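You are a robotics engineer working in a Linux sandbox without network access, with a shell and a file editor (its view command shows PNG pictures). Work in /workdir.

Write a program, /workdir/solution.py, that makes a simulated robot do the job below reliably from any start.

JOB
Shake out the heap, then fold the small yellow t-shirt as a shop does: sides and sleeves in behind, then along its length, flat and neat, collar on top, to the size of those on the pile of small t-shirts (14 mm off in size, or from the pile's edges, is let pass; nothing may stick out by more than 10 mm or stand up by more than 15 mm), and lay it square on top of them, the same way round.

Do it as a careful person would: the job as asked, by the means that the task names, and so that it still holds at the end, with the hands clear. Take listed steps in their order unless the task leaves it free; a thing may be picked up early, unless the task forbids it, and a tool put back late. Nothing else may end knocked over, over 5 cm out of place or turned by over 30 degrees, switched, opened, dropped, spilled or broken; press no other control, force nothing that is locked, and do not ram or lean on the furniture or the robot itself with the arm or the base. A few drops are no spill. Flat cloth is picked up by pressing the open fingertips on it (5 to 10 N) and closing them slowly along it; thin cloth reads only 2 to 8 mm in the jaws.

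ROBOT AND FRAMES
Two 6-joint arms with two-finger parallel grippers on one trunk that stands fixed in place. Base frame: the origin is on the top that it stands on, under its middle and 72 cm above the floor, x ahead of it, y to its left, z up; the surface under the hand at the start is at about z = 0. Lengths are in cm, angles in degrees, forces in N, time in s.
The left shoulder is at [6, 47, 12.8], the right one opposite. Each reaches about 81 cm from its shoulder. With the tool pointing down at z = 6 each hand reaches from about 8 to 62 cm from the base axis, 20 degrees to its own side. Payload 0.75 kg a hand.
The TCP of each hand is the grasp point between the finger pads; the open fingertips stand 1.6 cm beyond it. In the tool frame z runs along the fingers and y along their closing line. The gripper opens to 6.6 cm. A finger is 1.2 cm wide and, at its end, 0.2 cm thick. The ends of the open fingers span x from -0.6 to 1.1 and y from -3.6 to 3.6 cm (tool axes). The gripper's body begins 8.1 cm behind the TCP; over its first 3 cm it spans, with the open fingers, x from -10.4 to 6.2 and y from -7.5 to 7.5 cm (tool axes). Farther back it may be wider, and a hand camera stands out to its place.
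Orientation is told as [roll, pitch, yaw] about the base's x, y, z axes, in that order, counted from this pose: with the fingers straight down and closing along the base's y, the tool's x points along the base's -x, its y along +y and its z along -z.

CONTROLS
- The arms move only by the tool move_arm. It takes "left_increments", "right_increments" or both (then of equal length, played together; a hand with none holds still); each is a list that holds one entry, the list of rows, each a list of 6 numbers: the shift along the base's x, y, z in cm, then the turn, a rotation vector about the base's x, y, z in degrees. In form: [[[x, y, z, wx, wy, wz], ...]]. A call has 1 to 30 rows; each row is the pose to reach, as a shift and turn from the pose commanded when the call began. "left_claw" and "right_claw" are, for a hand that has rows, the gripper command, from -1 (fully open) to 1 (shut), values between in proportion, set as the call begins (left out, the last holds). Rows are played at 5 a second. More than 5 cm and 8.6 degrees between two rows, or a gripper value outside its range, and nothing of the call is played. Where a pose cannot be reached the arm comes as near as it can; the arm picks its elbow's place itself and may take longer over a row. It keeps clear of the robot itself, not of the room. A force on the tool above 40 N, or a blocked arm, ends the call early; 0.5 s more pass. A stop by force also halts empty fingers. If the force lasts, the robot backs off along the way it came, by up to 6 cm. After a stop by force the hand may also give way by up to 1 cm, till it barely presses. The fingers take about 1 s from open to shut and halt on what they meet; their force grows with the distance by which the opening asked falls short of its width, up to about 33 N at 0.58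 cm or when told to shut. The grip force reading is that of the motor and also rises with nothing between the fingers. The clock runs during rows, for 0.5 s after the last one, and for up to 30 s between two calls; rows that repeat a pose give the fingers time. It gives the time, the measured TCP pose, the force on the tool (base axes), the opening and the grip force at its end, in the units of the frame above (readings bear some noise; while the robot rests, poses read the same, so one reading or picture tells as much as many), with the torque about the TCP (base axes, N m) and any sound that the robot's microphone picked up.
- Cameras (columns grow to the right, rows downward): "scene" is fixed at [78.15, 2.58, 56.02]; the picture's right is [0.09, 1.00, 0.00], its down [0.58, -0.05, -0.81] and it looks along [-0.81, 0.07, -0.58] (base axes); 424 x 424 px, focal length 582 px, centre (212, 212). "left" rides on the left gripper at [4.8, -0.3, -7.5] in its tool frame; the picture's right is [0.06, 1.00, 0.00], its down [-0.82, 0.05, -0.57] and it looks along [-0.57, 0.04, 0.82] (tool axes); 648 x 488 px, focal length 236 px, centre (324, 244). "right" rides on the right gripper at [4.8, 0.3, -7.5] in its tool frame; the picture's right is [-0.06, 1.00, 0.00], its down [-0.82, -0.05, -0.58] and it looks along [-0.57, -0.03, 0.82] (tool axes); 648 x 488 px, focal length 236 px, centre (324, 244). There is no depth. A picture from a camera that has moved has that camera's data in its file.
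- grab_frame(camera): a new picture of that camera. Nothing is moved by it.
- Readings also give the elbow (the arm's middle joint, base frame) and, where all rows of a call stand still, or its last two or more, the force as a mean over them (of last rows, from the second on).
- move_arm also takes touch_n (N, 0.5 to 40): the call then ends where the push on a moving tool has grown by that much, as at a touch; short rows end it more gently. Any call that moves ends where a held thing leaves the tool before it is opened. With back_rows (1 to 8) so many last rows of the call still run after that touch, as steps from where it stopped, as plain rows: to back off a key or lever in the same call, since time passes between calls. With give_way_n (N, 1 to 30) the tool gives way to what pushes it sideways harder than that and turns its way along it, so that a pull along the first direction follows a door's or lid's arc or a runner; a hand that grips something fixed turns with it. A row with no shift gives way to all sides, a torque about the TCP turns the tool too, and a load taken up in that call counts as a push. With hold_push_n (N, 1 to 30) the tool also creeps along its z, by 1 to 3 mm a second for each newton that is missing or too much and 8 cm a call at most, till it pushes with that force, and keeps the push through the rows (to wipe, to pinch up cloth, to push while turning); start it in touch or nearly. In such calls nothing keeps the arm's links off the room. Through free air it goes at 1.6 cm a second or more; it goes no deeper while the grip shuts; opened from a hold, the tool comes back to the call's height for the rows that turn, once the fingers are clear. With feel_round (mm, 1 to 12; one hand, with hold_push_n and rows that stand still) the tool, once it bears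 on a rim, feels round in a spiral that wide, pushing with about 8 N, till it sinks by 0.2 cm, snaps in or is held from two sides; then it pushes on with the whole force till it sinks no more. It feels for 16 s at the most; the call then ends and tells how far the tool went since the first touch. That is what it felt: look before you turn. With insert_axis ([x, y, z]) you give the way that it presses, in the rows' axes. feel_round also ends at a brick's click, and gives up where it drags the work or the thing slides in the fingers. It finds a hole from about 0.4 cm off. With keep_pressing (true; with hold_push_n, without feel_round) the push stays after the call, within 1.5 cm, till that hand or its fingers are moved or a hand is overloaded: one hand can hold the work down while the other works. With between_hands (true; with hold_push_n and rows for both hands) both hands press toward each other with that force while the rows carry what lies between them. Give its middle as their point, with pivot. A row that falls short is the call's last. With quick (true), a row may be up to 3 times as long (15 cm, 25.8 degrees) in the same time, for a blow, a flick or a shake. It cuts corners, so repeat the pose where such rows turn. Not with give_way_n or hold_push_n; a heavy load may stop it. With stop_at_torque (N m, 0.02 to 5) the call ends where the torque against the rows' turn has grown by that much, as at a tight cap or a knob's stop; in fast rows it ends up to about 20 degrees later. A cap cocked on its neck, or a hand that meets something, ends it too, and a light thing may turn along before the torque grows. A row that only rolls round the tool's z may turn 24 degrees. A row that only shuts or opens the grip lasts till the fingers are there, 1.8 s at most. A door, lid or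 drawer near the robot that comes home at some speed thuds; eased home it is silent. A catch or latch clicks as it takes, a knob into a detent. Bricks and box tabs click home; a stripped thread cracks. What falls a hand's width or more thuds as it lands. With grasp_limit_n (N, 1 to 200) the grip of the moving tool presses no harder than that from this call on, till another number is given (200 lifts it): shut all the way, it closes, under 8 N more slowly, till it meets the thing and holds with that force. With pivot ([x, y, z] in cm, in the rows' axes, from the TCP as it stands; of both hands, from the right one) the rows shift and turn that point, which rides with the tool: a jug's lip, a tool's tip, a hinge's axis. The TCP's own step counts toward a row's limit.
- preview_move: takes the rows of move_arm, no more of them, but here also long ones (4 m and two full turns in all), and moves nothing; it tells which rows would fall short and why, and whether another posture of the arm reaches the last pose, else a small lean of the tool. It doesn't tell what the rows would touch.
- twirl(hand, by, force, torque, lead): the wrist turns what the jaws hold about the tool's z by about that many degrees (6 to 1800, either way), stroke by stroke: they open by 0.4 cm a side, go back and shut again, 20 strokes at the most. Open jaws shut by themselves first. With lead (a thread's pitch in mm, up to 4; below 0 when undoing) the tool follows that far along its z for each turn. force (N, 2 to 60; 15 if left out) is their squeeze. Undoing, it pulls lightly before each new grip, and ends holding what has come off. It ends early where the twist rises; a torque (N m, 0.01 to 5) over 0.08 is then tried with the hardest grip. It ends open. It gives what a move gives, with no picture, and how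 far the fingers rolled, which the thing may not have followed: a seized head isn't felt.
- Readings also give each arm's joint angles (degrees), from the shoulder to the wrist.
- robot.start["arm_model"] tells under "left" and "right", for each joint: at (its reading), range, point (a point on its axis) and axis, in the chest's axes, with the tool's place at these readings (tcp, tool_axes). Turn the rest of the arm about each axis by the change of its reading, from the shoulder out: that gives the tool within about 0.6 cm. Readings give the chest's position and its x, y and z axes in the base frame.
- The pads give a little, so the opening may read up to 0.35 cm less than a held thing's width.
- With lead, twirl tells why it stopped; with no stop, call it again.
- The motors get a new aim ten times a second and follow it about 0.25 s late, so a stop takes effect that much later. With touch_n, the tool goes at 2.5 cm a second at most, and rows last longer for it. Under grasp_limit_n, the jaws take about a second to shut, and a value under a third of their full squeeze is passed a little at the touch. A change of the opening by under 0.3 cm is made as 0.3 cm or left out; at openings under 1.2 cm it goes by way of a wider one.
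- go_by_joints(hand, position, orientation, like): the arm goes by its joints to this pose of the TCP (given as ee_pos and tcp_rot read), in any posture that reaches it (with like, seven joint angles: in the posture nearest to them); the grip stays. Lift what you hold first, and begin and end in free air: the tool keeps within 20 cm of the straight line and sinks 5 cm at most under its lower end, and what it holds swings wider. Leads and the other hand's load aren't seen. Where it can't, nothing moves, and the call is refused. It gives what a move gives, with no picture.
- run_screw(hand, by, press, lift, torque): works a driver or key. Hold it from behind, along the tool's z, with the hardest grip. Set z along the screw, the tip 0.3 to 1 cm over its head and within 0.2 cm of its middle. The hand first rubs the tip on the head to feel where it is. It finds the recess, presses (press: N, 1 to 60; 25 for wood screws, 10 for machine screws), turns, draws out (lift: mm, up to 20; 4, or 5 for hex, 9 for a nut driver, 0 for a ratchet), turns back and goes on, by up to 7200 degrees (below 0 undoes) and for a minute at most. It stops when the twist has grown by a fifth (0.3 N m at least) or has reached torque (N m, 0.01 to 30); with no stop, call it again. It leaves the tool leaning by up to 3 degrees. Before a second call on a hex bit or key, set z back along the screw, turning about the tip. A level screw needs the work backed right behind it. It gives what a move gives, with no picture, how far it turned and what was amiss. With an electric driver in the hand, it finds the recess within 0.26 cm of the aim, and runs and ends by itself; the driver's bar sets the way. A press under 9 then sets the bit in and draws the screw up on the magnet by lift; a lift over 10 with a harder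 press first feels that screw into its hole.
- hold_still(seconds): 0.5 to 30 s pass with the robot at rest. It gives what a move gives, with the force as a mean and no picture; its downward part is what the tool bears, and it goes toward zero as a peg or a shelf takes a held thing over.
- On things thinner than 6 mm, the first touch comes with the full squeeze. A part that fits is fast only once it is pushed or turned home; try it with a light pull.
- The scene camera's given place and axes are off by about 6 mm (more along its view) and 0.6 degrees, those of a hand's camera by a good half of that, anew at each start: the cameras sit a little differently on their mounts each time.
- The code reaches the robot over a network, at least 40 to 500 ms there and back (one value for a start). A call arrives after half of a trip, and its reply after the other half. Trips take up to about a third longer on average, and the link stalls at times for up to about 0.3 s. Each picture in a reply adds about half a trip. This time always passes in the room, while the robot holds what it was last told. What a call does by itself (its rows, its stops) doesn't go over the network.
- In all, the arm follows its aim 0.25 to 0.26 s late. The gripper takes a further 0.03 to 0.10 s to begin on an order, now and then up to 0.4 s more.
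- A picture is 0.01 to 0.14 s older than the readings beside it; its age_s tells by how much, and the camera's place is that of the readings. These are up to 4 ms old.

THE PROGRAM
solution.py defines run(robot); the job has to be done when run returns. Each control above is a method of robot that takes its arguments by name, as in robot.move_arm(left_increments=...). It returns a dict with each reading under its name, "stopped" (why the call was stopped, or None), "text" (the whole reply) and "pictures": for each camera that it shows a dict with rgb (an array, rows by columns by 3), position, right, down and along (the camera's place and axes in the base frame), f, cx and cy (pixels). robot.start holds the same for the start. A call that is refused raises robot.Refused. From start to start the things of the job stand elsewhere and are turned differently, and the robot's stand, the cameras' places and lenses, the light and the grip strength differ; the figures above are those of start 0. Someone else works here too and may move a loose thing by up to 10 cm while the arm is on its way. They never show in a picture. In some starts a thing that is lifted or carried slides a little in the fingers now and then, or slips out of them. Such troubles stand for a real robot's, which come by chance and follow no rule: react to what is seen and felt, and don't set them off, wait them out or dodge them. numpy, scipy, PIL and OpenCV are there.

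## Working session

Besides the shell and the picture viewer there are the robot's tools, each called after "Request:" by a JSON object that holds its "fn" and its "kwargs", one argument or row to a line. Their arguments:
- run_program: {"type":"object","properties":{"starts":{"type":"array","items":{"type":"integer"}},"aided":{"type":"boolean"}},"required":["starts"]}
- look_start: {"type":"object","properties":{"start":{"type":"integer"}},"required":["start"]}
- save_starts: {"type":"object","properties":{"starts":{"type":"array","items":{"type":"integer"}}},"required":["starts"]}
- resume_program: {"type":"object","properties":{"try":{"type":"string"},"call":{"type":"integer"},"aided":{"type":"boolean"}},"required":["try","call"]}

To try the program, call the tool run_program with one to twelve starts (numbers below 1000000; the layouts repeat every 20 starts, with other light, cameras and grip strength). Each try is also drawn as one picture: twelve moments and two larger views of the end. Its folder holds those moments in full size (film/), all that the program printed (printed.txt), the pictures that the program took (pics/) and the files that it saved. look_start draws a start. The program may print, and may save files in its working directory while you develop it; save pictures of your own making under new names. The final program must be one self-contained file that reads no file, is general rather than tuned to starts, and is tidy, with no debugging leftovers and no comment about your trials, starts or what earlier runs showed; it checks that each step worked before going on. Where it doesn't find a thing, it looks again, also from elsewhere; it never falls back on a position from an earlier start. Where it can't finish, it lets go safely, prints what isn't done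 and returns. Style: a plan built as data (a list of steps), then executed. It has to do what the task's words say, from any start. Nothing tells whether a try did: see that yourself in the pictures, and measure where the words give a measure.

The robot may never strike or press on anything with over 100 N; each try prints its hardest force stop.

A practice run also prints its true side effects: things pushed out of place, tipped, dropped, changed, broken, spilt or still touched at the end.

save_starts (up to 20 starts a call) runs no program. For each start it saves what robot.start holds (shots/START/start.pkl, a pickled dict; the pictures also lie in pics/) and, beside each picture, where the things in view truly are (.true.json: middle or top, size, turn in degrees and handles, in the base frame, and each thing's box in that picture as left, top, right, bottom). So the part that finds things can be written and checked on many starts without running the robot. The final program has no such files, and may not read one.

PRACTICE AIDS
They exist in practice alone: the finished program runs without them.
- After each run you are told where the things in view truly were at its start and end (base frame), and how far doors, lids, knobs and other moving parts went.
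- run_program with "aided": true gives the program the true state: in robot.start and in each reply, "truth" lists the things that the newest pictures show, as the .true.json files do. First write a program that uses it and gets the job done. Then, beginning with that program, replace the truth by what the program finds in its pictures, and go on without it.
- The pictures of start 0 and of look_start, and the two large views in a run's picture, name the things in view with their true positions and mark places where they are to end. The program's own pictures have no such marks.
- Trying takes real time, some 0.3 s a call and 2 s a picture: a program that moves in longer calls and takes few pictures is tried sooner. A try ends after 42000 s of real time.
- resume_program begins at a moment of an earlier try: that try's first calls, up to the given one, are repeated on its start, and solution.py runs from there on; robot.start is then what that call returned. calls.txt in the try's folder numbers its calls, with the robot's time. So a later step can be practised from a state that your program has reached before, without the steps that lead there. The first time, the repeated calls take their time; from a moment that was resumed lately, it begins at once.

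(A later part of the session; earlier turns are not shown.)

```bash
cd /workdir; ls; cat solution.py; cat build.sh; wc -l src/*.py
```

```text
build.sh
dev
pics
runs
shots
solution.py
src
start0
view
import sys; sys.path.insert(0,'/workdir/dev')
import core, time, traceback
from rec import Rec, start_number
STARTS=[61,62,65,68,69,70,71,77,78,60,66,67]
A={-1:(6.1,5.4),1:(6.7,5.2)}; B={-1:(6.3,4.8),1:(6.9,4.6)}; C={-1:(6.0,6.0),1:(6.5,5.8)}
V=[(A,1.3),(A,2.0),(B,1.3),(B,2.0),(C,1.3),(C,2.0),(A,1.6),(B,1.6),(C,1.6),(A,1.6),(B,1.6),(C,1.6)]
def run(robot):
    R=Rec(robot,limit=100); n=start_number(); k=STARTS.index(n) if n in STARTS else n%12
    core.CREASES,core.LIFT_INSET=V[k]; R.say('variant',V[k])
    try: core.run(R)
    except TimeoutError: R.say('timeout')
    except Exception: R.say('crash',traceback.format_exc())
#!/bin/sh
cd /workdir; cat src/[a-z]_*.py > dev/core.py
  150 src/a_base.py
  198 src/b_see.py
   89 src/c_move.py
  201 src/d_cloth.py
  100 src/e_find.py
  241 src/f_hands.py
   76 src/g_push.py
  118 src/h_routes.py
  380 src/i_job.py
 1553 total
```

```bash
cd /workdir; cat src/i_job.py
```

```text
# ---------------------------------------------------------------- the job

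# Places (x, y, z, yaw, lean) of the left and the right hand from which the cameras' errors are found.
LOOKOUTS = [((22, 14, 21, 0, 0), (30, -35, 21, 0, 0)), ((38, 14, 16, -90, 0), (34, -30, 28, 90, 0)),
            ((36, 14, 26, -50, 28), (32, -16, 18, 60, 0))]
# Slants and bearings for close looks at the pile: from over its middle, and from over each of its corners.
SIGHTS = ((8, 90), (25, 45), (25, 135), (25, 225), (25, 315))
MOST_SHAKES, MOST_LAYINGS, MOST_SETBACKS = 30, 3, 16


class Job(Hands):
    """The steps of the job. Each one ends by looking whether it has worked."""

    def __init__(self, robot):
        super().__init__(robot)
        self.scene = self.cloth = self.frame = self.pile = self.home = self.hem = self.stacked = None
        self.folded, self.spent = [], []
        self.shakes = self.hem_shakes = self.layings = 0

    def take(self, *arguments, **options):
        self.cloth = None
        super().take(*arguments, **options)

    def look_over(self):
        views = [self.look(camera, picture) for camera, picture in self.robot.start["pictures"].items()
                 if self.state is self.robot.start or camera == "scene"]
        self.scene = next(view for view in views if view.camera == "scene")
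        stations = [{hand: Pose(np.array(tip, float), attitude(yaw, lean, outward(hand, tip)))
                     for hand, (*tip, yaw, lean) in zip(HANDS, places)} for places in LOOKOUTS]
        for station in stations + [PARK]:
            self.move(station, step=10, rest=1)
            views += [self.look(hand) for hand in HANDS]
        self.errors, support = fit_camera_errors(views)
        self.robot.say("cal", support, {k: np.round(v, 3).tolist() for k, v in self.errors.items()})  # DEV
        for hand in HANDS:
            self.take_stock(hand)
        if min(support.values()) < 100:
            raise Setback("the cameras do not agree")
        self.cloth = Cloth([view for view in views if view.camera in HANDS])
        self.pile = next(filter(None, map(pile_in, views)), None)
        self.find_pile()

    # ------------------------------------------------------------ shaking out

    def shake_out(self):
        """Hangs the shirt by two ends, then by its hem, until it lies flat and face up with its collar away."""
        self.folded, self.hem_shakes = [], 0
        while True:
            cloth = self.cloth = self.cloth or self.survey()
            if cloth.patch.area < 60:
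                self.look_over()
                raise Setback("the shirt is not in sight")
            match = best_match(cloth.patch)
            flat = match.filled > 0.8 and all(match.near(place, side, 4.5) > 0.25
                                              for place in (NECK, HEM_CORNER) for side in (1, -1))
            face_up = flowers_face_up(cloth, match.frame) if flat else None
            self.robot.say("state", round(match.score, 2), round(match.filled, 2), flat, face_up, round(match.frame.up))  # DEV
            if face_up and abs(wrap(match.frame.up - FOLDING_PLACE.up)) < 15 \
                    and norm(match.frame.origin - FOLDING_PLACE.origin) < 8:
                self.frame, self.hem = match.frame, None
                return
            self.shakes += 1
            if self.shakes > MOST_SHAKES:
                raise Setback("the shirt will not lie flat")
            ends = [end for end in cloth.loose_ends() if self.pile.beyond(end.point) > 3.5]
            hems = self.likely_hems(cloth, ends, match, face_up) if len(ends) > 1 and self.hem_shakes < 3 else []
            if not any(self.hang_by_hem(cloth, *hem) for hem in hems):
                self.hem, self.hem_shakes = None, 0
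                if not self.shake_by_ends(cloth, ends):
                    self.draw_in(cloth)

    def likely_hems(self, cloth, ends, match, face_up):
        """Pairs of corners that may be the hem's, and whether the first of them is known to be the left hand's."""
        matched = {hand: match.frame.point(HEM_CORNER, SIDE[hand] * (-1 if face_up is False else 1)) for hand in HANDS}
        for places, known in filter(None, [face_up is not None and (matched, True), self.hem,
                                           match.score > 0.36 and (matched, False)]):
            corners = [min(ends, key=lambda end: norm(end.point - places[hand]) - 3 * end.worth) for hand in HANDS]
            if all(norm(corner.point - places[hand]) < 4 for hand, corner in zip(HANDS, corners)):
                yield corners, known
        corners = max(itertools.combinations(ends, 2), key=lambda pair: cloth.hem_likeness(*pair))
        if cloth.hem_likeness(*corners) > 0.25:
            yield corners, False

    def hang_by_hem(self, cloth, corners, known):
        """Lays the shirt out from its hem; if that would leave it face down, lays it sideways to change hands."""
        grips = [corner_grip(corner) for corner in corners]

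        def route(shares):
            hang = Hang(shares, HEM_DROP, HEM_SPAN)
            crossed = abs(wrap(azimuth(grips[0].point - grips[1].point) - 90)) > 125
            if not known or (shares["left"] is grips[0]) != crossed:
                return hang.lift() + hang.lay(SIDEWAYS if known and crossed else INWARD, 20, 1.5)

        try:
            hold = choose_hold(grips, route)
        except Setback:
            return False
        hang, right_way = Hang(hold.grips, HEM_DROP, HEM_SPAN), hold.grips["left"] is grips[0] if known else None
        shows = [] if known else showing_places(hang, hold.yaws, self.scene)[:5:4]
        self.take(cloth, hold)
        self.hem, self.hem_shakes = None, self.hem_shakes + 1
        self.carry(hang.lift(*shows[0]) if shows else hang.lift(), step=7)
        for middle, line in shows:
            if right_way is None:
                self.carry([hang.held(middle, HEM_DROP + 5, line)], rest=2)
                right_way = front_faces_away(self.look("scene"), *(self.pose(hand).tip for hand in HANDS))
                self.robot.say("facing", right_way, middle, line)  # DEV
        lay = hang.lay(SIDEWAYS, 0, 1.5) if right_way is False else hang.lay(INWARD, 20, 1.5)
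        self.carry(lay[:-1], step=6)
        self.let_go(lay[-1])
        self.hem = ({OTHER[hand] if right_way is False else hand: at(pose.tip) for hand, pose in lay[-1].items()},
                    right_way is not None)
        self.robot.say("did", "swap" if right_way is False else "hem")  # DEV
        return True

    def shake_by_ends(self, cloth, ends):
        """Shakes the shirt by two clear corners that lie far apart, at best by one that hung low the time before."""
        def promise(pair):
            fresh = any(all(norm(end.point - point) > 12 for point in self.spent) for end in pair)
            return norm(pair[0].point - pair[1].point) * np.prod([min(end.worth, 0.45) for end in pair]) * (0.6 + fresh)

        def route(shares):
            return Hang(shares, END_DROP).lift() + Hang(shares, END_DROP, WIDEST_SPAN).lay(AWAY)

        pairs = [pair for pair in itertools.combinations(ends, 2) if norm(pair[0].point - pair[1].point) > 12]
        for pair in sorted(pairs, key=promise, reverse=True)[:6]:
            with contextlib.suppress(Setback):
                hold = choose_hold([corner_grip(end) for end in pair], route)
                break
        else:
            return False
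        hang = Hang(hold.grips, END_DROP)
        self.take(cloth, hold, flat=False)
        self.carry(hang.lift(), step=8)
        self.draw_taut(hang)
        self.play({hand: [self.aim[hand].shifted(-6 * UP)] * 2 + [self.aim[hand]] * 2 for hand in HANDS}, quick=True)
        self.check_hold()
        lay = hang.lay(AWAY)
        self.carry(lay[:-1], step=6)
        self.let_go(lay[-1])
        self.spent = [at(pose.tip) for pose in lay[-1].values()]
        self.robot.say("did (ends)", round(hang.span, 1))  # DEV
        return True

    def draw_taut(self, hang):
        """Parts the hands until the cloth holds them back."""
        for hand in HANDS:
            self.take_stock(hand)
        while hang.span < WIDEST_SPAN:
            hang.span = min(max(hang.span + 5, 25), WIDEST_SPAN)
            self.carry(hang.lift()[-1:])
            reached = norm(self.pose("left").tip - self.pose("right").tip)
            self.robot.say("stretch", round(hang.span, 1), round(reached, 1))  # DEV
            if hang.span - reached > 1.8:
                hang.span = reached - 1
                return

    def draw_in(self, cloth):
        """Picks the shirt up with one hand, wherever it can be pinched, and draws it out in the middle of the table."""
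        cloth = Cloth(cloth.views, 3.0)
        spots = MAP[cloth.patch.depth > 2]
        beyond = self.pile.beyond(spots)

        def route(shares):
            return [{hand: wish(tip) for hand in shares} for tip in
                    (at(grip.point, 25), at(MIDDLE - (6, 0, 0), 40), at(MIDDLE + (10, 0, 0), 5), at(MIDDLE + (14, 0, 0), 1))]

        for k in np.random.default_rng(self.shakes).permutation(np.flatnonzero(abs(beyond - 1) > 4))[:20]:
            grip = Grip(spots[k], 0, 90, 4.5)
            with contextlib.suppress(Setback):
                hold = choose_hold([grip], route)
                break
        else:
            raise Setback("no hand can get at the shirt")
        floor = PILE_HEIGHT if beyond[k] < 0 else 0.0
        self.take(Cloth(cloth.views, floor + 2), hold, floor, flat=False)
        self.carry(route(hold.grips), step=6)
        self.let_go()
        self.robot.say("did draw")  # DEV

    # ------------------------------------------------------------ folding

    def check_folds(self):
        """Finds the shirt anew, and whether it lies flat with the folded sides tucked in."""
        if self.cloth is None:
            self.cloth = self.survey(0.7 if self.folded else 0.3)
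            if self.cloth.patch.area < 380:
                raise Spoilt("the shirt is bunched up")
            across, down = PATTERN.T
            limits = [side * (crease(side, down) + 0.7 if side in self.folded else CUFF_TOP[0]) for side in (-1, 1)]
            match = Match(self.cloth.patch, self.frame, np.c_[np.clip(across, *limits), down])
            self.frame = match.frame
            across, down = self.frame.place(self.cloth.patch.outline).T
            self.robot.say("edges", np.round(self.frame.origin, 1), round(self.frame.up), round(match.filled, 2), round(match.score, 2), np.round([extent(self.cloth.patch, self.frame, 0, d, 3.5) for d in (4, 11, 17, 25, 31)], 1).T.tolist(), self.robot.shirt and self.robot.shirt["top_z"])  # DEV
            if match.filled < 0.8 or any((side * across - crease(side, down)).max() > 4.5 for side in self.folded):
                raise Spoilt("the shirt does not lie flat with its sides in")
        return self.cloth

    def fold_side(self, side):
        cloth, frame = self.check_folds(), self.frame
        goal = Frame(frame.point((1.5, 0), side), frame.up) if self.folded else FOLDING_PLACE

        def route(grips):
            return side_route(grips, frame, goal, side)

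        hold = choose_hold(side_grips(cloth.patch, frame, side), route)
        stations = route(hold.grips)
        self.take(cloth, hold)
        self.carry(stations[:4], step=3.5)
        self.level_hands()
        self.carry(stations[4:-1], step=2.5)
        self.let_go(stations[-1], 2.2)
        self.robot.say("folded", side)  # DEV
        self.frame, self.folded = goal, self.folded + [side]
        self.check_folds()

    def level_hands(self):
        """Count the next move from the heights that the hands have got to, and keep the pull between them."""
        for hand in HANDS:
            rise = (self.pose(hand).tip - self.aim[hand].tip)[2] * UP
            self.command[hand], self.aim[hand] = self.command[hand].shifted(rise), self.aim[hand].shifted(rise)

    def fold_onto_pile(self):
        cloth, frame = self.check_folds(), self.frame
        top, bottom = extent(cloth.patch, frame, 1, 0, 5.5)
        down = (top + bottom - HEM_MIDDLE[1]) / 2 + UPPER_HALF
        right, left = extent(cloth.patch, frame, 0, down)
        fold = Frame(frame.point(((left + right) / 2, down)), frame.up)

        def route(grips):
            return length_route(grips, fold, self.pile)

        hold = choose_hold([Grip(frame.point((across, down)), frame.up, 0, LIFT_GAP)
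                            for across in (left - LIFT_INSET, right + LIFT_INSET)], route)
        self.take(cloth, hold)
        self.robot.say("pinched", [self.gap(h) for h in HANDS], [round(57 * p.rot[2, 0]) for p in hold.poses.values()])  # DEV
        self.carry(route(hold.grips)[:3], step=3.5, rest=1)
        self.look("scene")  # DEV
        for seen in filter(None, (pile_in(self.look(hand)) for hand in HANDS)):
            if norm(seen.centre - self.pile.centre) > 2.5:
                self.pile = seen._replace(up=self.pile.up + wrap(2 * (seen.up - self.pile.up)) / 2)
        stations = route(hold.grips)
        self.carry(stations[2:4], step=3.5)
        for hand in HANDS:
            self.take_stock(hand)
        self.carry(stations[4:-1], step=3)
        self.robot.say("laid", [(np.round(self.pose(h).tip - self.aim[h].tip, 1).tolist(), self.gap(h)) for h in HANDS]); self.look("right")  # DEV
        self.let_go(stations[-1], 2.8)
        self.robot.say("folded length", round(top, 1), round(bottom, 1), round(left - right, 1))  # DEV
        self.layings += 1
        if (amiss := self.measure_stack()) and self.layings < MOST_LAYINGS:
            raise Spoilt(amiss)

    # ------------------------------------------------------------ the pile

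    def stack_in(self, views):
        """The yellow shirt on the pile."""
        cloth = Cloth(views, STACK_HEIGHT, self.pile.beyond(MAP) < 10)
        return cloth if cloth.sights[0].area > 150 else None

    def pile_under(self, shirt):
        """The pile has moved as the shirt on it has."""
        was, pile = self.stacked
        return pile._replace(centre=shirt.frame.point(was.frame.place(pile.centre)), up=pile.up + shirt.up - was.up)

    def find_pile(self):
        """Looks at the pile from close by, and round about if it is not where it was."""
        self.park()
        places = [self.pile.centre] if self.pile else []
        for place, sight in itertools.product(places + [at((32, y)) for y in (-30, -45, -15)], SIGHTS[:2]):
            view = self.look_from(at(place, PILE_HEIGHT), *sight)
            stack = self.stacked and self.stack_in([view])
            pile = self.pile_under(fit_box(stack.patch, self.pile.up)) if stack else pile_in(view)
            if pile:
                self.pile = pile
                self.robot.say("pile", np.round(pile.centre[:2], 1), round(pile.up), [(t["centre"][:2], round(wrap(t["yaw"] + 90))) for k, t in sorted(self.robot.things.items())[::-1] if "folded" in k])  # DEV
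                return
        raise Setback("the pile is not in sight")

    def slide_pile(self, pushes):
        self.park()
        for _, push in sorted(pushes, key=lambda option: option[0])[:200]:
            with contextlib.suppress(Setback):
                hand, approach, stations = push_poses(push)
                break
        else:
            raise Setback("no hand can slide the pile")
        self.robot.say("push", hand, np.round(push.goal.centre[:2], 1), round(push.goal.up), "risk", round(push.risk, 2))  # DEV
        self.go(*approach, stations[0], step=9, rest=1, gaps={hand: FULL_GAP})
        self.take_stock(hand)
        self.pile = push.goal
        self.go(*stations[1:-2], step=2)
        self.go(*stations[-2:])
        self.find_pile()

    def fetch_pile(self):
        self.find_pile()
        self.home = self.home or self.pile
        for _ in range(4):
            if out_of_hand(self.pile) < 0.5:
                self.park()
                return
            self.slide_pile(pushes_into_reach(self.pile, self.check_folds().patch.outline))
        raise Setback("the pile is not within reach of both hands")

    def return_pile(self):
        if self.home is None:
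            return
        self.find_pile()
        for _ in range(4):
            if norm(self.pile.centre - self.home.centre) < 2.7 and abs(wrap(self.pile.up - self.home.up)) < 17:
                return
            self.slide_pile(pushes_toward(self.pile, self.home))
        raise Setback("the pile is not back in its place")

    def clear_pile(self):
        """Takes the shirt away if it has come to lie on the pile or against it."""
        self.stacked = None
        for _ in range(3):
            self.cloth = self.survey()
            if not (self.pile.beyond(self.cloth.patch.outline) < 0.5).any():
                return
            self.draw_in(self.cloth)
        raise Setback("the shirt is still on the pile")

    def measure_stack(self):
        """What is amiss with the shirt on the pile, if anything."""
        self.park()
        stack = self.stack_in([self.look_from(at(self.pile.centre, STACK_HEIGHT), slant, self.pile.up + bearing)
                               for slant, bearing in SIGHTS])
        self.park()
        if not stack:
            raise Spoilt("the shirt is not on the pile")
        self.stacked = fit_box(stack.sights[0], self.pile.up), self.pile
        found = faults(stack, self.pile)
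        self.robot.say("box", *faults.note, "top", self.robot.shirt and self.robot.shirt["top_z"], found)  # DEV
        return found and "the folded shirt " + " and ".join(found)

    def report(self):
        amiss = self.measure_stack()
        print(f"Not done: {amiss}" if amiss else "The shirt lies folded on the pile.")


class Step(NamedTuple):
    name: str
    action: object
    arguments: tuple = ()


SLIDE_BACK = Step("slide the pile back to its place", Job.return_pile)
PLAN = [Step("find the heap and the pile", Job.look_over),
        Step("shake the shirt out and lay it face up", Job.shake_out),
        Step("fold one side and its sleeve in behind", Job.fold_side, (-1,)),
        Step("fold the other side and its sleeve in behind", Job.fold_side, (1,)),
        Step("slide the pile to where both hands reach it", Job.fetch_pile),
        Step("fold the shirt along its length onto the pile", Job.fold_onto_pile),
        SLIDE_BACK,
        Step("look the finished pile over", Job.report)]
START_OVER = [Step("take the shirt off the pile", Job.clear_pile), SLIDE_BACK, *PLAN[1:]]


def run(robot):
    job, steps, setbacks = Job(robot), list(PLAN), 0
    while steps:
        try:
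            steps[0].action(job, *steps[0].arguments)
            steps.pop(0)
        except (Setback, robot.Refused) as trouble:
            print(f"Could not {steps[0].name}: {trouble}")
            robot.say("setback", steps[0].name[:9], trouble)  # DEV
            job.put_down()
            setbacks += 1
            if isinstance(trouble, Spoilt):
                steps = list(START_OVER)
            if setbacks >= MOST_SETBACKS:
                print("Not done: " + "; ".join(step.name for step in steps))
                steps = [SLIDE_BACK] if setbacks == MOST_SETBACKS else []
    job.park()
```

```bash
cd /workdir; cat src/a_base.py src/c_move.py src/f_hands.py
```

```text
import contextlib
import itertools
from typing import NamedTuple

import cv2
import numpy as np
from scipy.ndimage import (binary_fill_holes, distance_transform_edt, gaussian_filter1d, map_coordinates,
                           maximum_filter1d, minimum_filter1d)
from scipy.optimize import least_squares
from scipy.spatial import cKDTree
from scipy.spatial.transform import Rotation

# ---------------------------------------------------------------- geometry

HANDS = ("left", "right")
SIDE = {"left": 1, "right": -1}
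OTHER = {"left": "right", "right": "left"}
SHOULDER = {hand: np.array([6.0, 47.0 * SIDE[hand], 12.8]) for hand in HANDS}
UPPER_ARM, FOREARM, WRIST_TO_TIP, TCP_TO_TIP = 30.6, 30.0, 21.6, 1.6
FULL_GAP = 6.6
UP = np.array([0.0, 0.0, 1.0])


def norm(v):
    return np.sqrt(np.square(v).sum(-1))


def unit(v):
    return np.asarray(v, float) / np.maximum(norm(v), 1e-9)[..., None]


def dot(a, b):
    return (a * b).sum(-1)


def cross(a, b):
    return a[..., [1, 2, 0]] * b[..., [2, 0, 1]] - a[..., [2, 0, 1]] * b[..., [1, 2, 0]]


def at(point, z=0.0):
    """The point at height z over or under the given one."""
    return np.array([point[0], point[1], z], float)


def heading(degrees):
    return np.array([np.cos(np.radians(degrees)), np.sin(np.radians(degrees)), 0.0])


def azimuth(v):
    return np.degrees(np.arctan2(v[1], v[0]))


def wrap(degrees):
    return (degrees + 180) % 360 - 180


def turn(vector):
    """Rotation matrix of a rotation vector in degrees."""
    return cv2.Rodrigues(np.radians(np.asarray(vector, float)))[0]


def turn_between(a, b):
    return Rotation.from_matrix(b @ a.T).as_rotvec(degrees=True)


def attitude(yaw, lean=0.0, toward=None):
    """The fingers turned by yaw, their tips leaning toward an azimuth (the yaw, if none is given)."""
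    return turn(lean * heading((yaw if toward is None else toward) - 90)) @ turn(yaw * UP)


class Pose(NamedTuple):
    """The point between the fingertips, and the hand's turn from pointing straight down."""
    tip: np.ndarray
    rot: np.ndarray

    @property
    def tcp(self):
        return self.tip + TCP_TO_TIP * self.rot[:, 2]

    def shifted(self, by):
        return Pose(self.tip + by, self.rot)

    def toward(self, other, part):
        return Pose(self.tip + part * (other.tip - self.tip),
                    turn(part * turn_between(self.rot, other.rot)) @ self.rot)


def outward(hand, point):
    """Azimuth of a point as seen from the hand's shoulder."""
    return azimuth(at(point) - SHOULDER[hand])


def joint_lines(hand, pose):
    """A point on each of the six joint axes and its direction, from the shoulder out. Takes many poses at once."""
    shoulder, along = SHOULDER[hand], -pose.rot[..., 2]
    wrist = pose.tip - WRIST_TO_TIP * along
    reach, span = unit(wrist - shoulder), np.clip(norm(wrist - shoulder), 5, UPPER_ARM + FOREARM - 0.01)[..., None]
    across = unit(cross(UP, reach))
    ahead = (UPPER_ARM ** 2 + span ** 2 - FOREARM ** 2) / (2 * span)
    elbow = shoulder + ahead * reach + np.sqrt(UPPER_ARM ** 2 - ahead ** 2) * cross(reach, across)
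    forearm = unit(wrist - elbow)
    hinge = unit(cross(forearm, along))
    return [(shoulder, UP), (shoulder, across), (elbow, across), (wrist, forearm), (wrist, hinge), (wrist, along)]


def displaced(lines, offsets, point, rot):
    """Where a frame on the hand gets to when each joint is turned by its offset."""
    for (origin, axis), offset in zip(lines[::-1], offsets[::-1]):
        step = turn(axis * offset)
        point, rot = origin + step @ (point - origin), step @ rot
    return point, rot


# Balls (x, y, z, radius) round the fingers, their rail, the camera, the motor and the wrist, from the fingertips.
HAND_BALLS = np.array([[0, 0, 1.5, 1.5], [0, -2, 6.5, 2.6], [0, 2, 6.5, 2.6], [0, -5, 11.2, 3.4], [0, 5, 11.2, 3.4],
                       [-3, 0, 12, 4], [7, 0, 13, 4.6], [0, 0, 17, 4], [0, 0, 21.6, 4.5]])
FOREARM_BALLS = np.linspace(0.2, 1, 5)[:, None]
RADII = np.r_[HAND_BALLS[:, 3], np.full(len(FOREARM_BALLS), 4.0)]


def arm_balls(hand, pose):
    """The middles of balls that cover the hand and the forearm."""
    (elbow, _), (wrist, _) = joint_lines(hand, pose)[2:4]
    return np.concatenate([pose.tip + HAND_BALLS[:, :3] @ pose.rot.swapaxes(-1, -2),
                           wrist[..., None, :] + FOREARM_BALLS * (elbow - wrist)[..., None, :]], -2)


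def room_between(poses):
    a, b = (arm_balls(hand, poses[hand]) for hand in HANDS)
    return (norm(a[..., None, :] - b[..., None, :, :]) - RADII[:, None] - RADII).min((-1, -2))


def wrist_roll(hand, pose):
    hinge = joint_lines(hand, pose)[4][1]
    return np.degrees(np.arctan2(dot(hinge, pose.rot[..., 0]), dot(hinge, pose.rot[..., 1])))


def in_reach(hand, pose, spare=1.0):
    """Whether the arm gets there with its wrist bent and clear of the table, the post, the wall and itself."""
    _, (shoulder, across), (elbow, _), (wrist, forearm), (_, hinge), (_, along) = joint_lines(hand, pose)
    bend = np.degrees(np.arccos(np.clip(dot(forearm, along), -1, 1)))
    balls, body = arm_balls(hand, pose), slice(3, len(HAND_BALLS))
    own_arm = [at(shoulder, 4)] + [shoulder + part * (elbow - shoulder)[..., None, :] for part in np.arange(0, 1, 0.2)]
    margins = [norm(wrist - shoulder) - 14, 59.8 - norm(wrist - shoulder), (elbow[..., 2] - 24) / 1.5,
               (bend - 12) / 6, (121 - bend) / 4, (dot(hinge, across) + 0.5) / 0.3,
               (dot(hinge, pose.rot[..., 1]) + 0.98) / 0.05, SHOULDER["left"][1] + 2.5 - elbow[..., 1],
               (balls[..., body, 2] - RADII[body]).min(-1),
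               (norm(balls[..., :2]) - RADII - np.where(balls[..., 2] < 10, 4.0, 2.5)).min(-1),
               *((norm(balls[..., body, :] - spot) - RADII[body]).min(-1) - 5 for spot in own_arm)]
    return np.min(margins, 0) > spare
# ---------------------------------------------------------------- arms

SAG = 1.1  # A hand that has borne on something hangs lower by this much once it is free.


class Setback(Exception):
    """A step did not work out."""


class Spoilt(Setback):
    """The shirt does not lie as it should and has to be shaken out again."""


class Arms:
    """Moves the fingertips to true poses, making up for the errors that the cameras have shown."""

    def __init__(self, robot):
        self.robot, self.state = robot, robot.start
        self.errors = {name: 0 * spread for name, spread in SPREAD.items()}
        self.command = {hand: self.reading(hand) for hand in HANDS}
        self.aim = dict(self.command)
        self.table_colours = {}

    def reading(self, hand):
        rot = Rotation.from_euler("xyz", self.state[hand + "_tcp_rot"], degrees=True).as_matrix()
        return Pose(np.array(self.state[hand + "_ee_pos"]) - TCP_TO_TIP * rot[:, 2], rot)

    def pose(self, hand):
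        reading = self.reading(hand)
        return Pose(*displaced(joint_lines(hand, reading), self.errors[hand][:6], *reading))

    def gap(self, hand):
        return self.state[hand + "_finger_gap"]

    def look(self, camera, picture=None):
        picture = picture or self.robot.grab_frame(camera=camera)["pictures"][camera]
        hand = (self.reading(camera), self.gap(camera)) if camera in HANDS else ()
        view = View(camera, picture, *hand, table_colour=self.table_colours.get(camera))
        self.table_colours.setdefault(camera, view.table_colour)
        view.correct(self.errors[camera])
        return view

    def play(self, paths, gaps=None, **options):
        """Play one pose a row for each hand; gaps are the finger openings to set at the start."""
        count = max(map(len, paths.values()))
        for first in range(0, count, 30):
            call, ends = dict(options), {}
            for hand, path in paths.items():
                poses = [path[min(row, len(path) - 1)] for row in range(first, min(first + 30, count))]
                told = [Pose(*displaced(joint_lines(hand, p), -self.errors[hand][:6], *p)) for p in poses]
                start = self.command[hand]
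                call[hand + "_increments"] = [[np.r_[p.tcp - start.tcp, turn_between(start.rot, p.rot)].tolist()
                                               for p in told]]
                if gaps and hand in gaps:
                    call[hand + "_claw"] = float(1 - 2 * gaps[hand] / FULL_GAP)
                ends[hand] = told[-1], poses[-1]
            self.state = self.robot.move_arm(**call)
            arrived = not self.state["stopped"] and all(norm(self.reading(hand).tip - told.tip) < 4
                                                        for hand, (told, _) in ends.items())
            for hand in paths:
                self.command[hand], self.aim[hand] = ends[hand]
                if self.state["stopped"] or "hold_push_n" in options:
                    self.take_stock(hand, SAG)
                elif not arrived or "out of reach" in self.state["text"]:
                    self.take_stock(hand)
            if not arrived:
                return False
        return True

    def take_stock(self, hand, sag=0.0):
        """Count the next move from where the hand has got to, which makes up for its trailing."""
        self.command[hand], self.aim[hand] = self.reading(hand).shifted(-sag * UP), self.pose(hand).shifted(-sag * UP)

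    def move(self, *stations, gaps=None, step=4.5, rest=0, **options):
        """Go through stations ({hand: pose}) on straight lines, by step cm a row at the most."""
        quick = step > 4.5
        paths = {hand: [self.aim[hand]] for station in stations for hand in station}
        for station in stations:
            legs = {hand: (path[-1], station.get(hand, path[-1])) for hand, path in paths.items()}
            rows = max(max(norm(b.tip - a.tip) / step, norm(turn_between(a.rot, b.rot)) / (20 if quick else 7.5))
                       for a, b in legs.values())
            rows = max(1, int(np.ceil(rows)))
            for hand, (a, b) in legs.items():
                paths[hand] += [a.toward(b, (row + 1) / rows) for row in range(rows)]
        if quick:
            options["quick"] = True
        return self.play({hand: path[1:] + path[-1:] * rest for hand, path in paths.items()}, gaps, **options)




# ---------------------------------------------------------------- taking hold of cloth

# From here the two hands' cameras see the whole work area, and each is out of the other's way.
PARK = {hand: Pose(np.array([27, 4 + 24.5 * SIDE[hand], 40]), attitude(-90 * SIDE[hand], 15)) for hand in HANDS}
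MIDDLE = np.array([30.0, 6.0, 0.0])  # Of the part of the table that both hands reach.
CAMERA_PLACE = np.array([-4.8, 0, 9.1])
LEANS = np.array(sorted(((a, b, 0) for a, b in itertools.product(range(-60, 61, 5), repeat=2) if np.hypot(a, b) < 63),
                        key=norm))
LEAN_TURNS = Rotation.from_rotvec(LEANS, degrees=True).as_matrix()
HOVER, PINCH_FORCE, EMPTY_GAP = 4.0, 8.0, 0.11


class Grip(NamedTuple):
    """Where to pinch, the azimuth of the closing line, by how much it may differ, and the opening."""
    point: np.ndarray
    line: float
    play: float = 30
    gap: float = 3.5


def corner_grip(corner):
    return Grip(corner.point + 1.3 * corner.inward, azimuth(corner.inward) + 90, 45)


def wish(tip, spin=0.0, lean=0.0, toward=0.0):
    """A place for the fingertips, with the hand's turn from where it stood, upright, when it took hold."""
    return Pose(tip, attitude(spin, lean, toward))


def holds(hand, grip, wishes):
    """The ways in which a hand can make a grip and then follow the wishes, as (cost, yaw, pose)."""
    spins = np.array([0] + [azimuth(rot[:, 0]) + outward(hand, grip.point) - outward(hand, tip) for tip, rot in wishes])
    for off, flip in itertools.product(np.arange(-grip.play, grip.play + 1, 15), (-90, 90)):
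        yaw = grip.line + off + flip
        roll = abs(wrap(yaw - outward(hand, grip.point)) + spins).max()
        for lean in (0, 10, -10, 20, -20, 30, -28, 40):
            lowest_corner = attitude(yaw, lean) @ [np.interp(lean, [-10, 0, 10, 40], [0.6, 0, -0.6, -1.0]), 0, 0]
            pose = Pose(at(grip.point) - lowest_corner, attitude(yaw, lean))
            if roll < 160 and in_reach(hand, pose) and in_reach(hand, pose.shifted(HOVER * UP), 0.5):
                yield abs(off) / 30 + abs(lean) / 40 + (lean / 30) ** 2 + (roll / 125) ** 4, yaw, pose


def above(pose):
    return pose.shifted(HOVER * UP + 5 * pose.rot[:, 2])


def eased(station, before=None):
    """The same places with the hands leaning just enough for reach and room, and no wrist unwound since before."""
    poses, fits = {**PARK, **station}, dict.fromkeys(HANDS, np.array([0]))
    for hand, (tip, rot) in station.items():
        leaning = Pose(tip, LEAN_TURNS @ rot)
        rolled = wrist_roll(hand, leaning) - wrist_roll(hand, (before or station)[hand])
        fits[hand] = np.flatnonzero(in_reach(hand, leaning) & (abs(rolled) < 170))
    for some in (slice(1), slice(30), slice(0, 150, 3), slice(0, None, 7)):
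        pairs = dict(zip(HANDS, np.ix_(*(fits[hand][some] for hand in HANDS))))
        room = room_between({hand: Pose(tip, LEAN_TURNS[pairs[hand]] @ rot) for hand, (tip, rot) in poses.items()})
        if (room > 1).any():
            cost = np.where(room > 1, sum(norm(LEANS[pairs[hand]]) ** 2 for hand in HANDS), np.inf)
            best = dict(zip(HANDS, np.unravel_index(cost.argmin(), cost.shape)))
            return {hand: Pose(tip, LEAN_TURNS[fits[hand][some][best[hand]]] @ rot) for hand, (tip, rot) in station.items()}
    raise Setback("a place is out of reach")


def passable(start, end):
    longest = max(norm(pose.tip - start[hand].tip) for hand, pose in end.items())
    steps = [{hand: start[hand].toward(pose, part) for hand, pose in end.items()}
             for part in np.linspace(0, 1, 4 + int(longest / 8))]
    return (all(room_between({**PARK, **step}) > 0 and all(in_reach(*item, 0) for item in step.items())
                for step in steps[1:-1])
            and all(abs(np.diff([wrist_roll(hand, step[hand]) for step in steps])).max() < 180 for hand in end))


def midway(hand, start, end):
    """The pose half way, with the wrist rolled the way round that its joint allows."""
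    pose = start.toward(end, 0.5)
    roll = (wrist_roll(hand, start) + wrist_roll(hand, end)) / 2
    return Pose(pose.tip, pose.rot @ attitude(roll - wrist_roll(hand, pose)))


def way(start, end, halvings=3):
    """Stations that lead from start to end."""
    if passable(start, end):
        return [end]
    if not halvings:
        raise Setback("the way is blocked")
    middle = eased({hand: midway(hand, start[hand], pose) for hand, pose in end.items()})
    return way(start, middle, halvings - 1) + way(middle, end, halvings - 1)


def route_poses(start, yaws, wishes):
    stations = [start]
    for wished in wishes:
        end = eased({hand: Pose(tip, rot @ attitude(yaws[hand])) for hand, (tip, rot) in wished.items()}, stations[-1])
        stations += way(stations[-1], end)
    return stations[1:]


class Hold(NamedTuple):
    """For each hand its grip, and the yaw and the pose in which it makes it."""
    grips: dict
    yaws: dict
    poses: dict


def choose_hold(grips, route):
    """Which hand makes which grip, and how, so that the route (a function of {hand: grip}) can be gone after it."""
    options = []
    for order in itertools.permutations(HANDS, len(grips)):
        shares = dict(zip(order, grips))
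        if wishes := route(shares):
            for choice in itertools.product(*(holds(hand, grip, [wished[hand] for wished in wishes])
                                              for hand, grip in shares.items())):
                cost = sum(cost - SIDE[hand] * pose.tip[1] / 20 for hand, (cost, _, pose) in zip(order, choice))
                options.append((cost, shares, choice))
    tried = set()
    for _, shares, choice in sorted(options, key=lambda option: option[0]):
        yaws, poses = ({hand: hold[k] for hand, hold in zip(shares, choice)} for k in (1, 2))
        if len(tried) < 40 and tuple(yaws.items()) not in tried and room_between({**PARK, **poses}) > 1:
            tried.add(tuple(yaws.items()))
            with contextlib.suppress(Setback):
                way(PARK, eased({hand: above(pose) for hand, pose in poses.items()}))
                last = route_poses(poses, yaws, route(shares))[-1]
                way(PARK, eased({hand: above(pose) for hand, pose in last.items()}))
                return Hold(shares, yaws, poses)
    raise Setback("the hands cannot get at the cloth there")


def viewpoints(target, slant, bearing, distance=30):
    """Poses of the right hand whose camera sees the target past the fingers, from that side; the easiest first."""
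    sight = -np.cos(np.radians(slant)) * UP - np.sin(np.radians(slant)) * heading(bearing)
    poses = []
    for yaw in range(0, 360, 15):
        rot = attitude(yaw, slant, bearing + 180) @ attitude(0, -50)
        poses.append(Pose(target - distance * sight - rot @ CAMERA_PLACE, rot))
    return sorted((pose for pose in poses if in_reach("right", pose, 2)),
                  key=lambda pose: -pose.rot[2, 2] - 0.2 * pose.rot[:, 0] @ heading(outward("right", pose.tip)))


def outline_shift(patch, closer, point):
    """By how much a closer look shows the outline round a point shifted, and how ill it fits even so."""
    apart = norm(patch.outline - at(point))
    near = patch.outline[apart < apart.min() + 4]
    near = near[on_map(shrunk(closer.seen, 3), near) > 0.5]
    if len(near) < 6:
        return np.zeros(3), 0.0
    shifts = np.array([(x, y, 0) for x, y in itertools.product(np.arange(-1.5, 1.51, 0.1), repeat=2)])
    misfits = np.minimum(abs(on_map(closer.depth, near + shifts[:, None])), 1.5).mean(1)
    best = np.argmin(misfits + 0.08 * norm(shifts))
    return shifts[best], misfits[best]


class Hands(Arms):
    """Pinches cloth, carries it along a route and lets go."""

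    def __init__(self, robot):
        super().__init__(robot)
        self.yaws, self.taken_at, self.station = {}, {}, {}

    def park(self):
        stations = [PARK]
        with contextlib.suppress(Setback):
            stations = way(self.aim, PARK)
        if any(norm(self.aim[hand].tip - PARK[hand].tip) > 2 for hand in HANDS):
            self.move(*stations, step=10, rest=1, gaps=dict.fromkeys(HANDS, FULL_GAP))

    def survey(self, z=0.3):
        self.park()
        return Cloth([self.look(hand) for hand in HANDS], z)

    def look_from(self, target, slant, bearing):
        for pose in viewpoints(target, slant, bearing)[:8]:
            with contextlib.suppress(Setback):
                way(PARK, {"right": pose})
                self.go(*way(self.aim, {"right": pose}), step=10, rest=1, gaps={"right": FULL_GAP})
                break
        return self.look("right")

    def take(self, cloth, hold, floor=0.0, flat=True):
        """Makes the grips of a hold after a close look at each, and tries them with a short lift."""
        poses = {hand: pose.shifted(floor * UP) for hand, pose in hold.poses.items()}
        self.go(*way(self.aim, {**PARK, **eased({hand: above(pose) for hand, pose in poses.items()})}),
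                {hand: pose.shifted((HOVER + cloth.z - floor) * UP) for hand, pose in poses.items()},
                step=10, rest=1, gaps={hand: grip.gap for hand, grip in hold.grips.items()})
        self.yaws, self.taken_at, self.station = hold.yaws, {}, hold.poses
        for hand, grip in hold.grips.items():
            self.take_stock(hand)
            shift, misfit = outline_shift(cloth.patch, Cloth([self.look(hand)], cloth.z).patch, grip.point)
            self.robot.say("aim", hand, np.round(grip.point, 1), np.round(shift, 1), round(misfit, 2))  # DEV
            if misfit > (0.8 if flat else 1.4):
                raise Setback("the shirt is no longer where it was seen")
            if flat and misfit < 0.3:
                poses[hand] = poses[hand].shifted(shift)
        self.go(*({hand: pose.shifted(z * UP) for hand, pose in poses.items()} for z in (0.9, 0.1)), step=3)
        self.play({hand: [self.aim[hand]] * 3 for hand in poses}, dict.fromkeys(poses, 0), hold_push_n=PINCH_FORCE)
        self.check_hold()
        self.taken_at = poses
        self.go({hand: self.aim[hand].shifted((SAG + 2.5) * UP) for hand in poses}, step=1.9, rest=1)
        self.check_hold()

    def go(self, *stations, **options):
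        if not self.move(*stations, **options):
            raise Setback(self.state["stopped"] or "a hand did not get to its place")

    def check_hold(self):
        if any(self.gap(hand) < EMPTY_GAP for hand in self.yaws):
            raise Setback("the cloth is not in the fingers")

    def carry(self, wishes, **options):
        stations = route_poses(self.station, self.yaws, wishes)
        self.station = stations[-1]
        self.go(*stations, **options)
        self.check_hold()

    def let_go(self, brush=None, gap=3.0):
        """Opens the fingers, brushes them along to the wished places to lay the pinched ends down, and draws back."""
        ends = {hand: self.aim[hand] for hand in self.yaws}
        clear = {hand: pose.shifted(HOVER * UP) for hand, pose in ends.items()}
        with contextlib.suppress(Setback):
            ends = route_poses(self.station, self.yaws, [brush])[-1] if brush else ends
            clear = eased({hand: above(pose) for hand, pose in ends.items()})
        paths = {hand: [self.aim[hand].toward(end, part) for part in (0.1, 0.4, 1)]
                 + [end.toward(clear[hand], part) for part in (0.25, 0.6, 1)] for hand, end in ends.items()}
        if paths:
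            self.play(paths, dict.fromkeys(paths, gap), quick=True)
        self.yaws = {}

    def put_down(self):
        """Brings what is still held down: where it was taken if it hangs low, else drawn out over the free table."""
        holding = [hand for hand in self.yaws if hand in self.taken_at and self.gap(hand) > EMPTY_GAP]
        if holding:
            stations = [{hand: pose.shifted(UP) for hand, pose in self.taken_at.items()}]
            if max(self.aim[hand].tip[2] for hand in holding) > 27:
                drawn = np.mean([SIDE[hand] for hand in holding]) * np.array([0, 9, 0])
                with contextlib.suppress(Setback):
                    stations = route_poses(self.aim, self.yaws, [
                        {hand: wish(MIDDLE + shift + (0, 9 * SIDE[hand], 0)) for hand in self.yaws}
                        for shift in ((-6, 0, 38) - drawn, (12, 0, 2) + drawn)])
            self.move(*stations)
        self.let_go()
```

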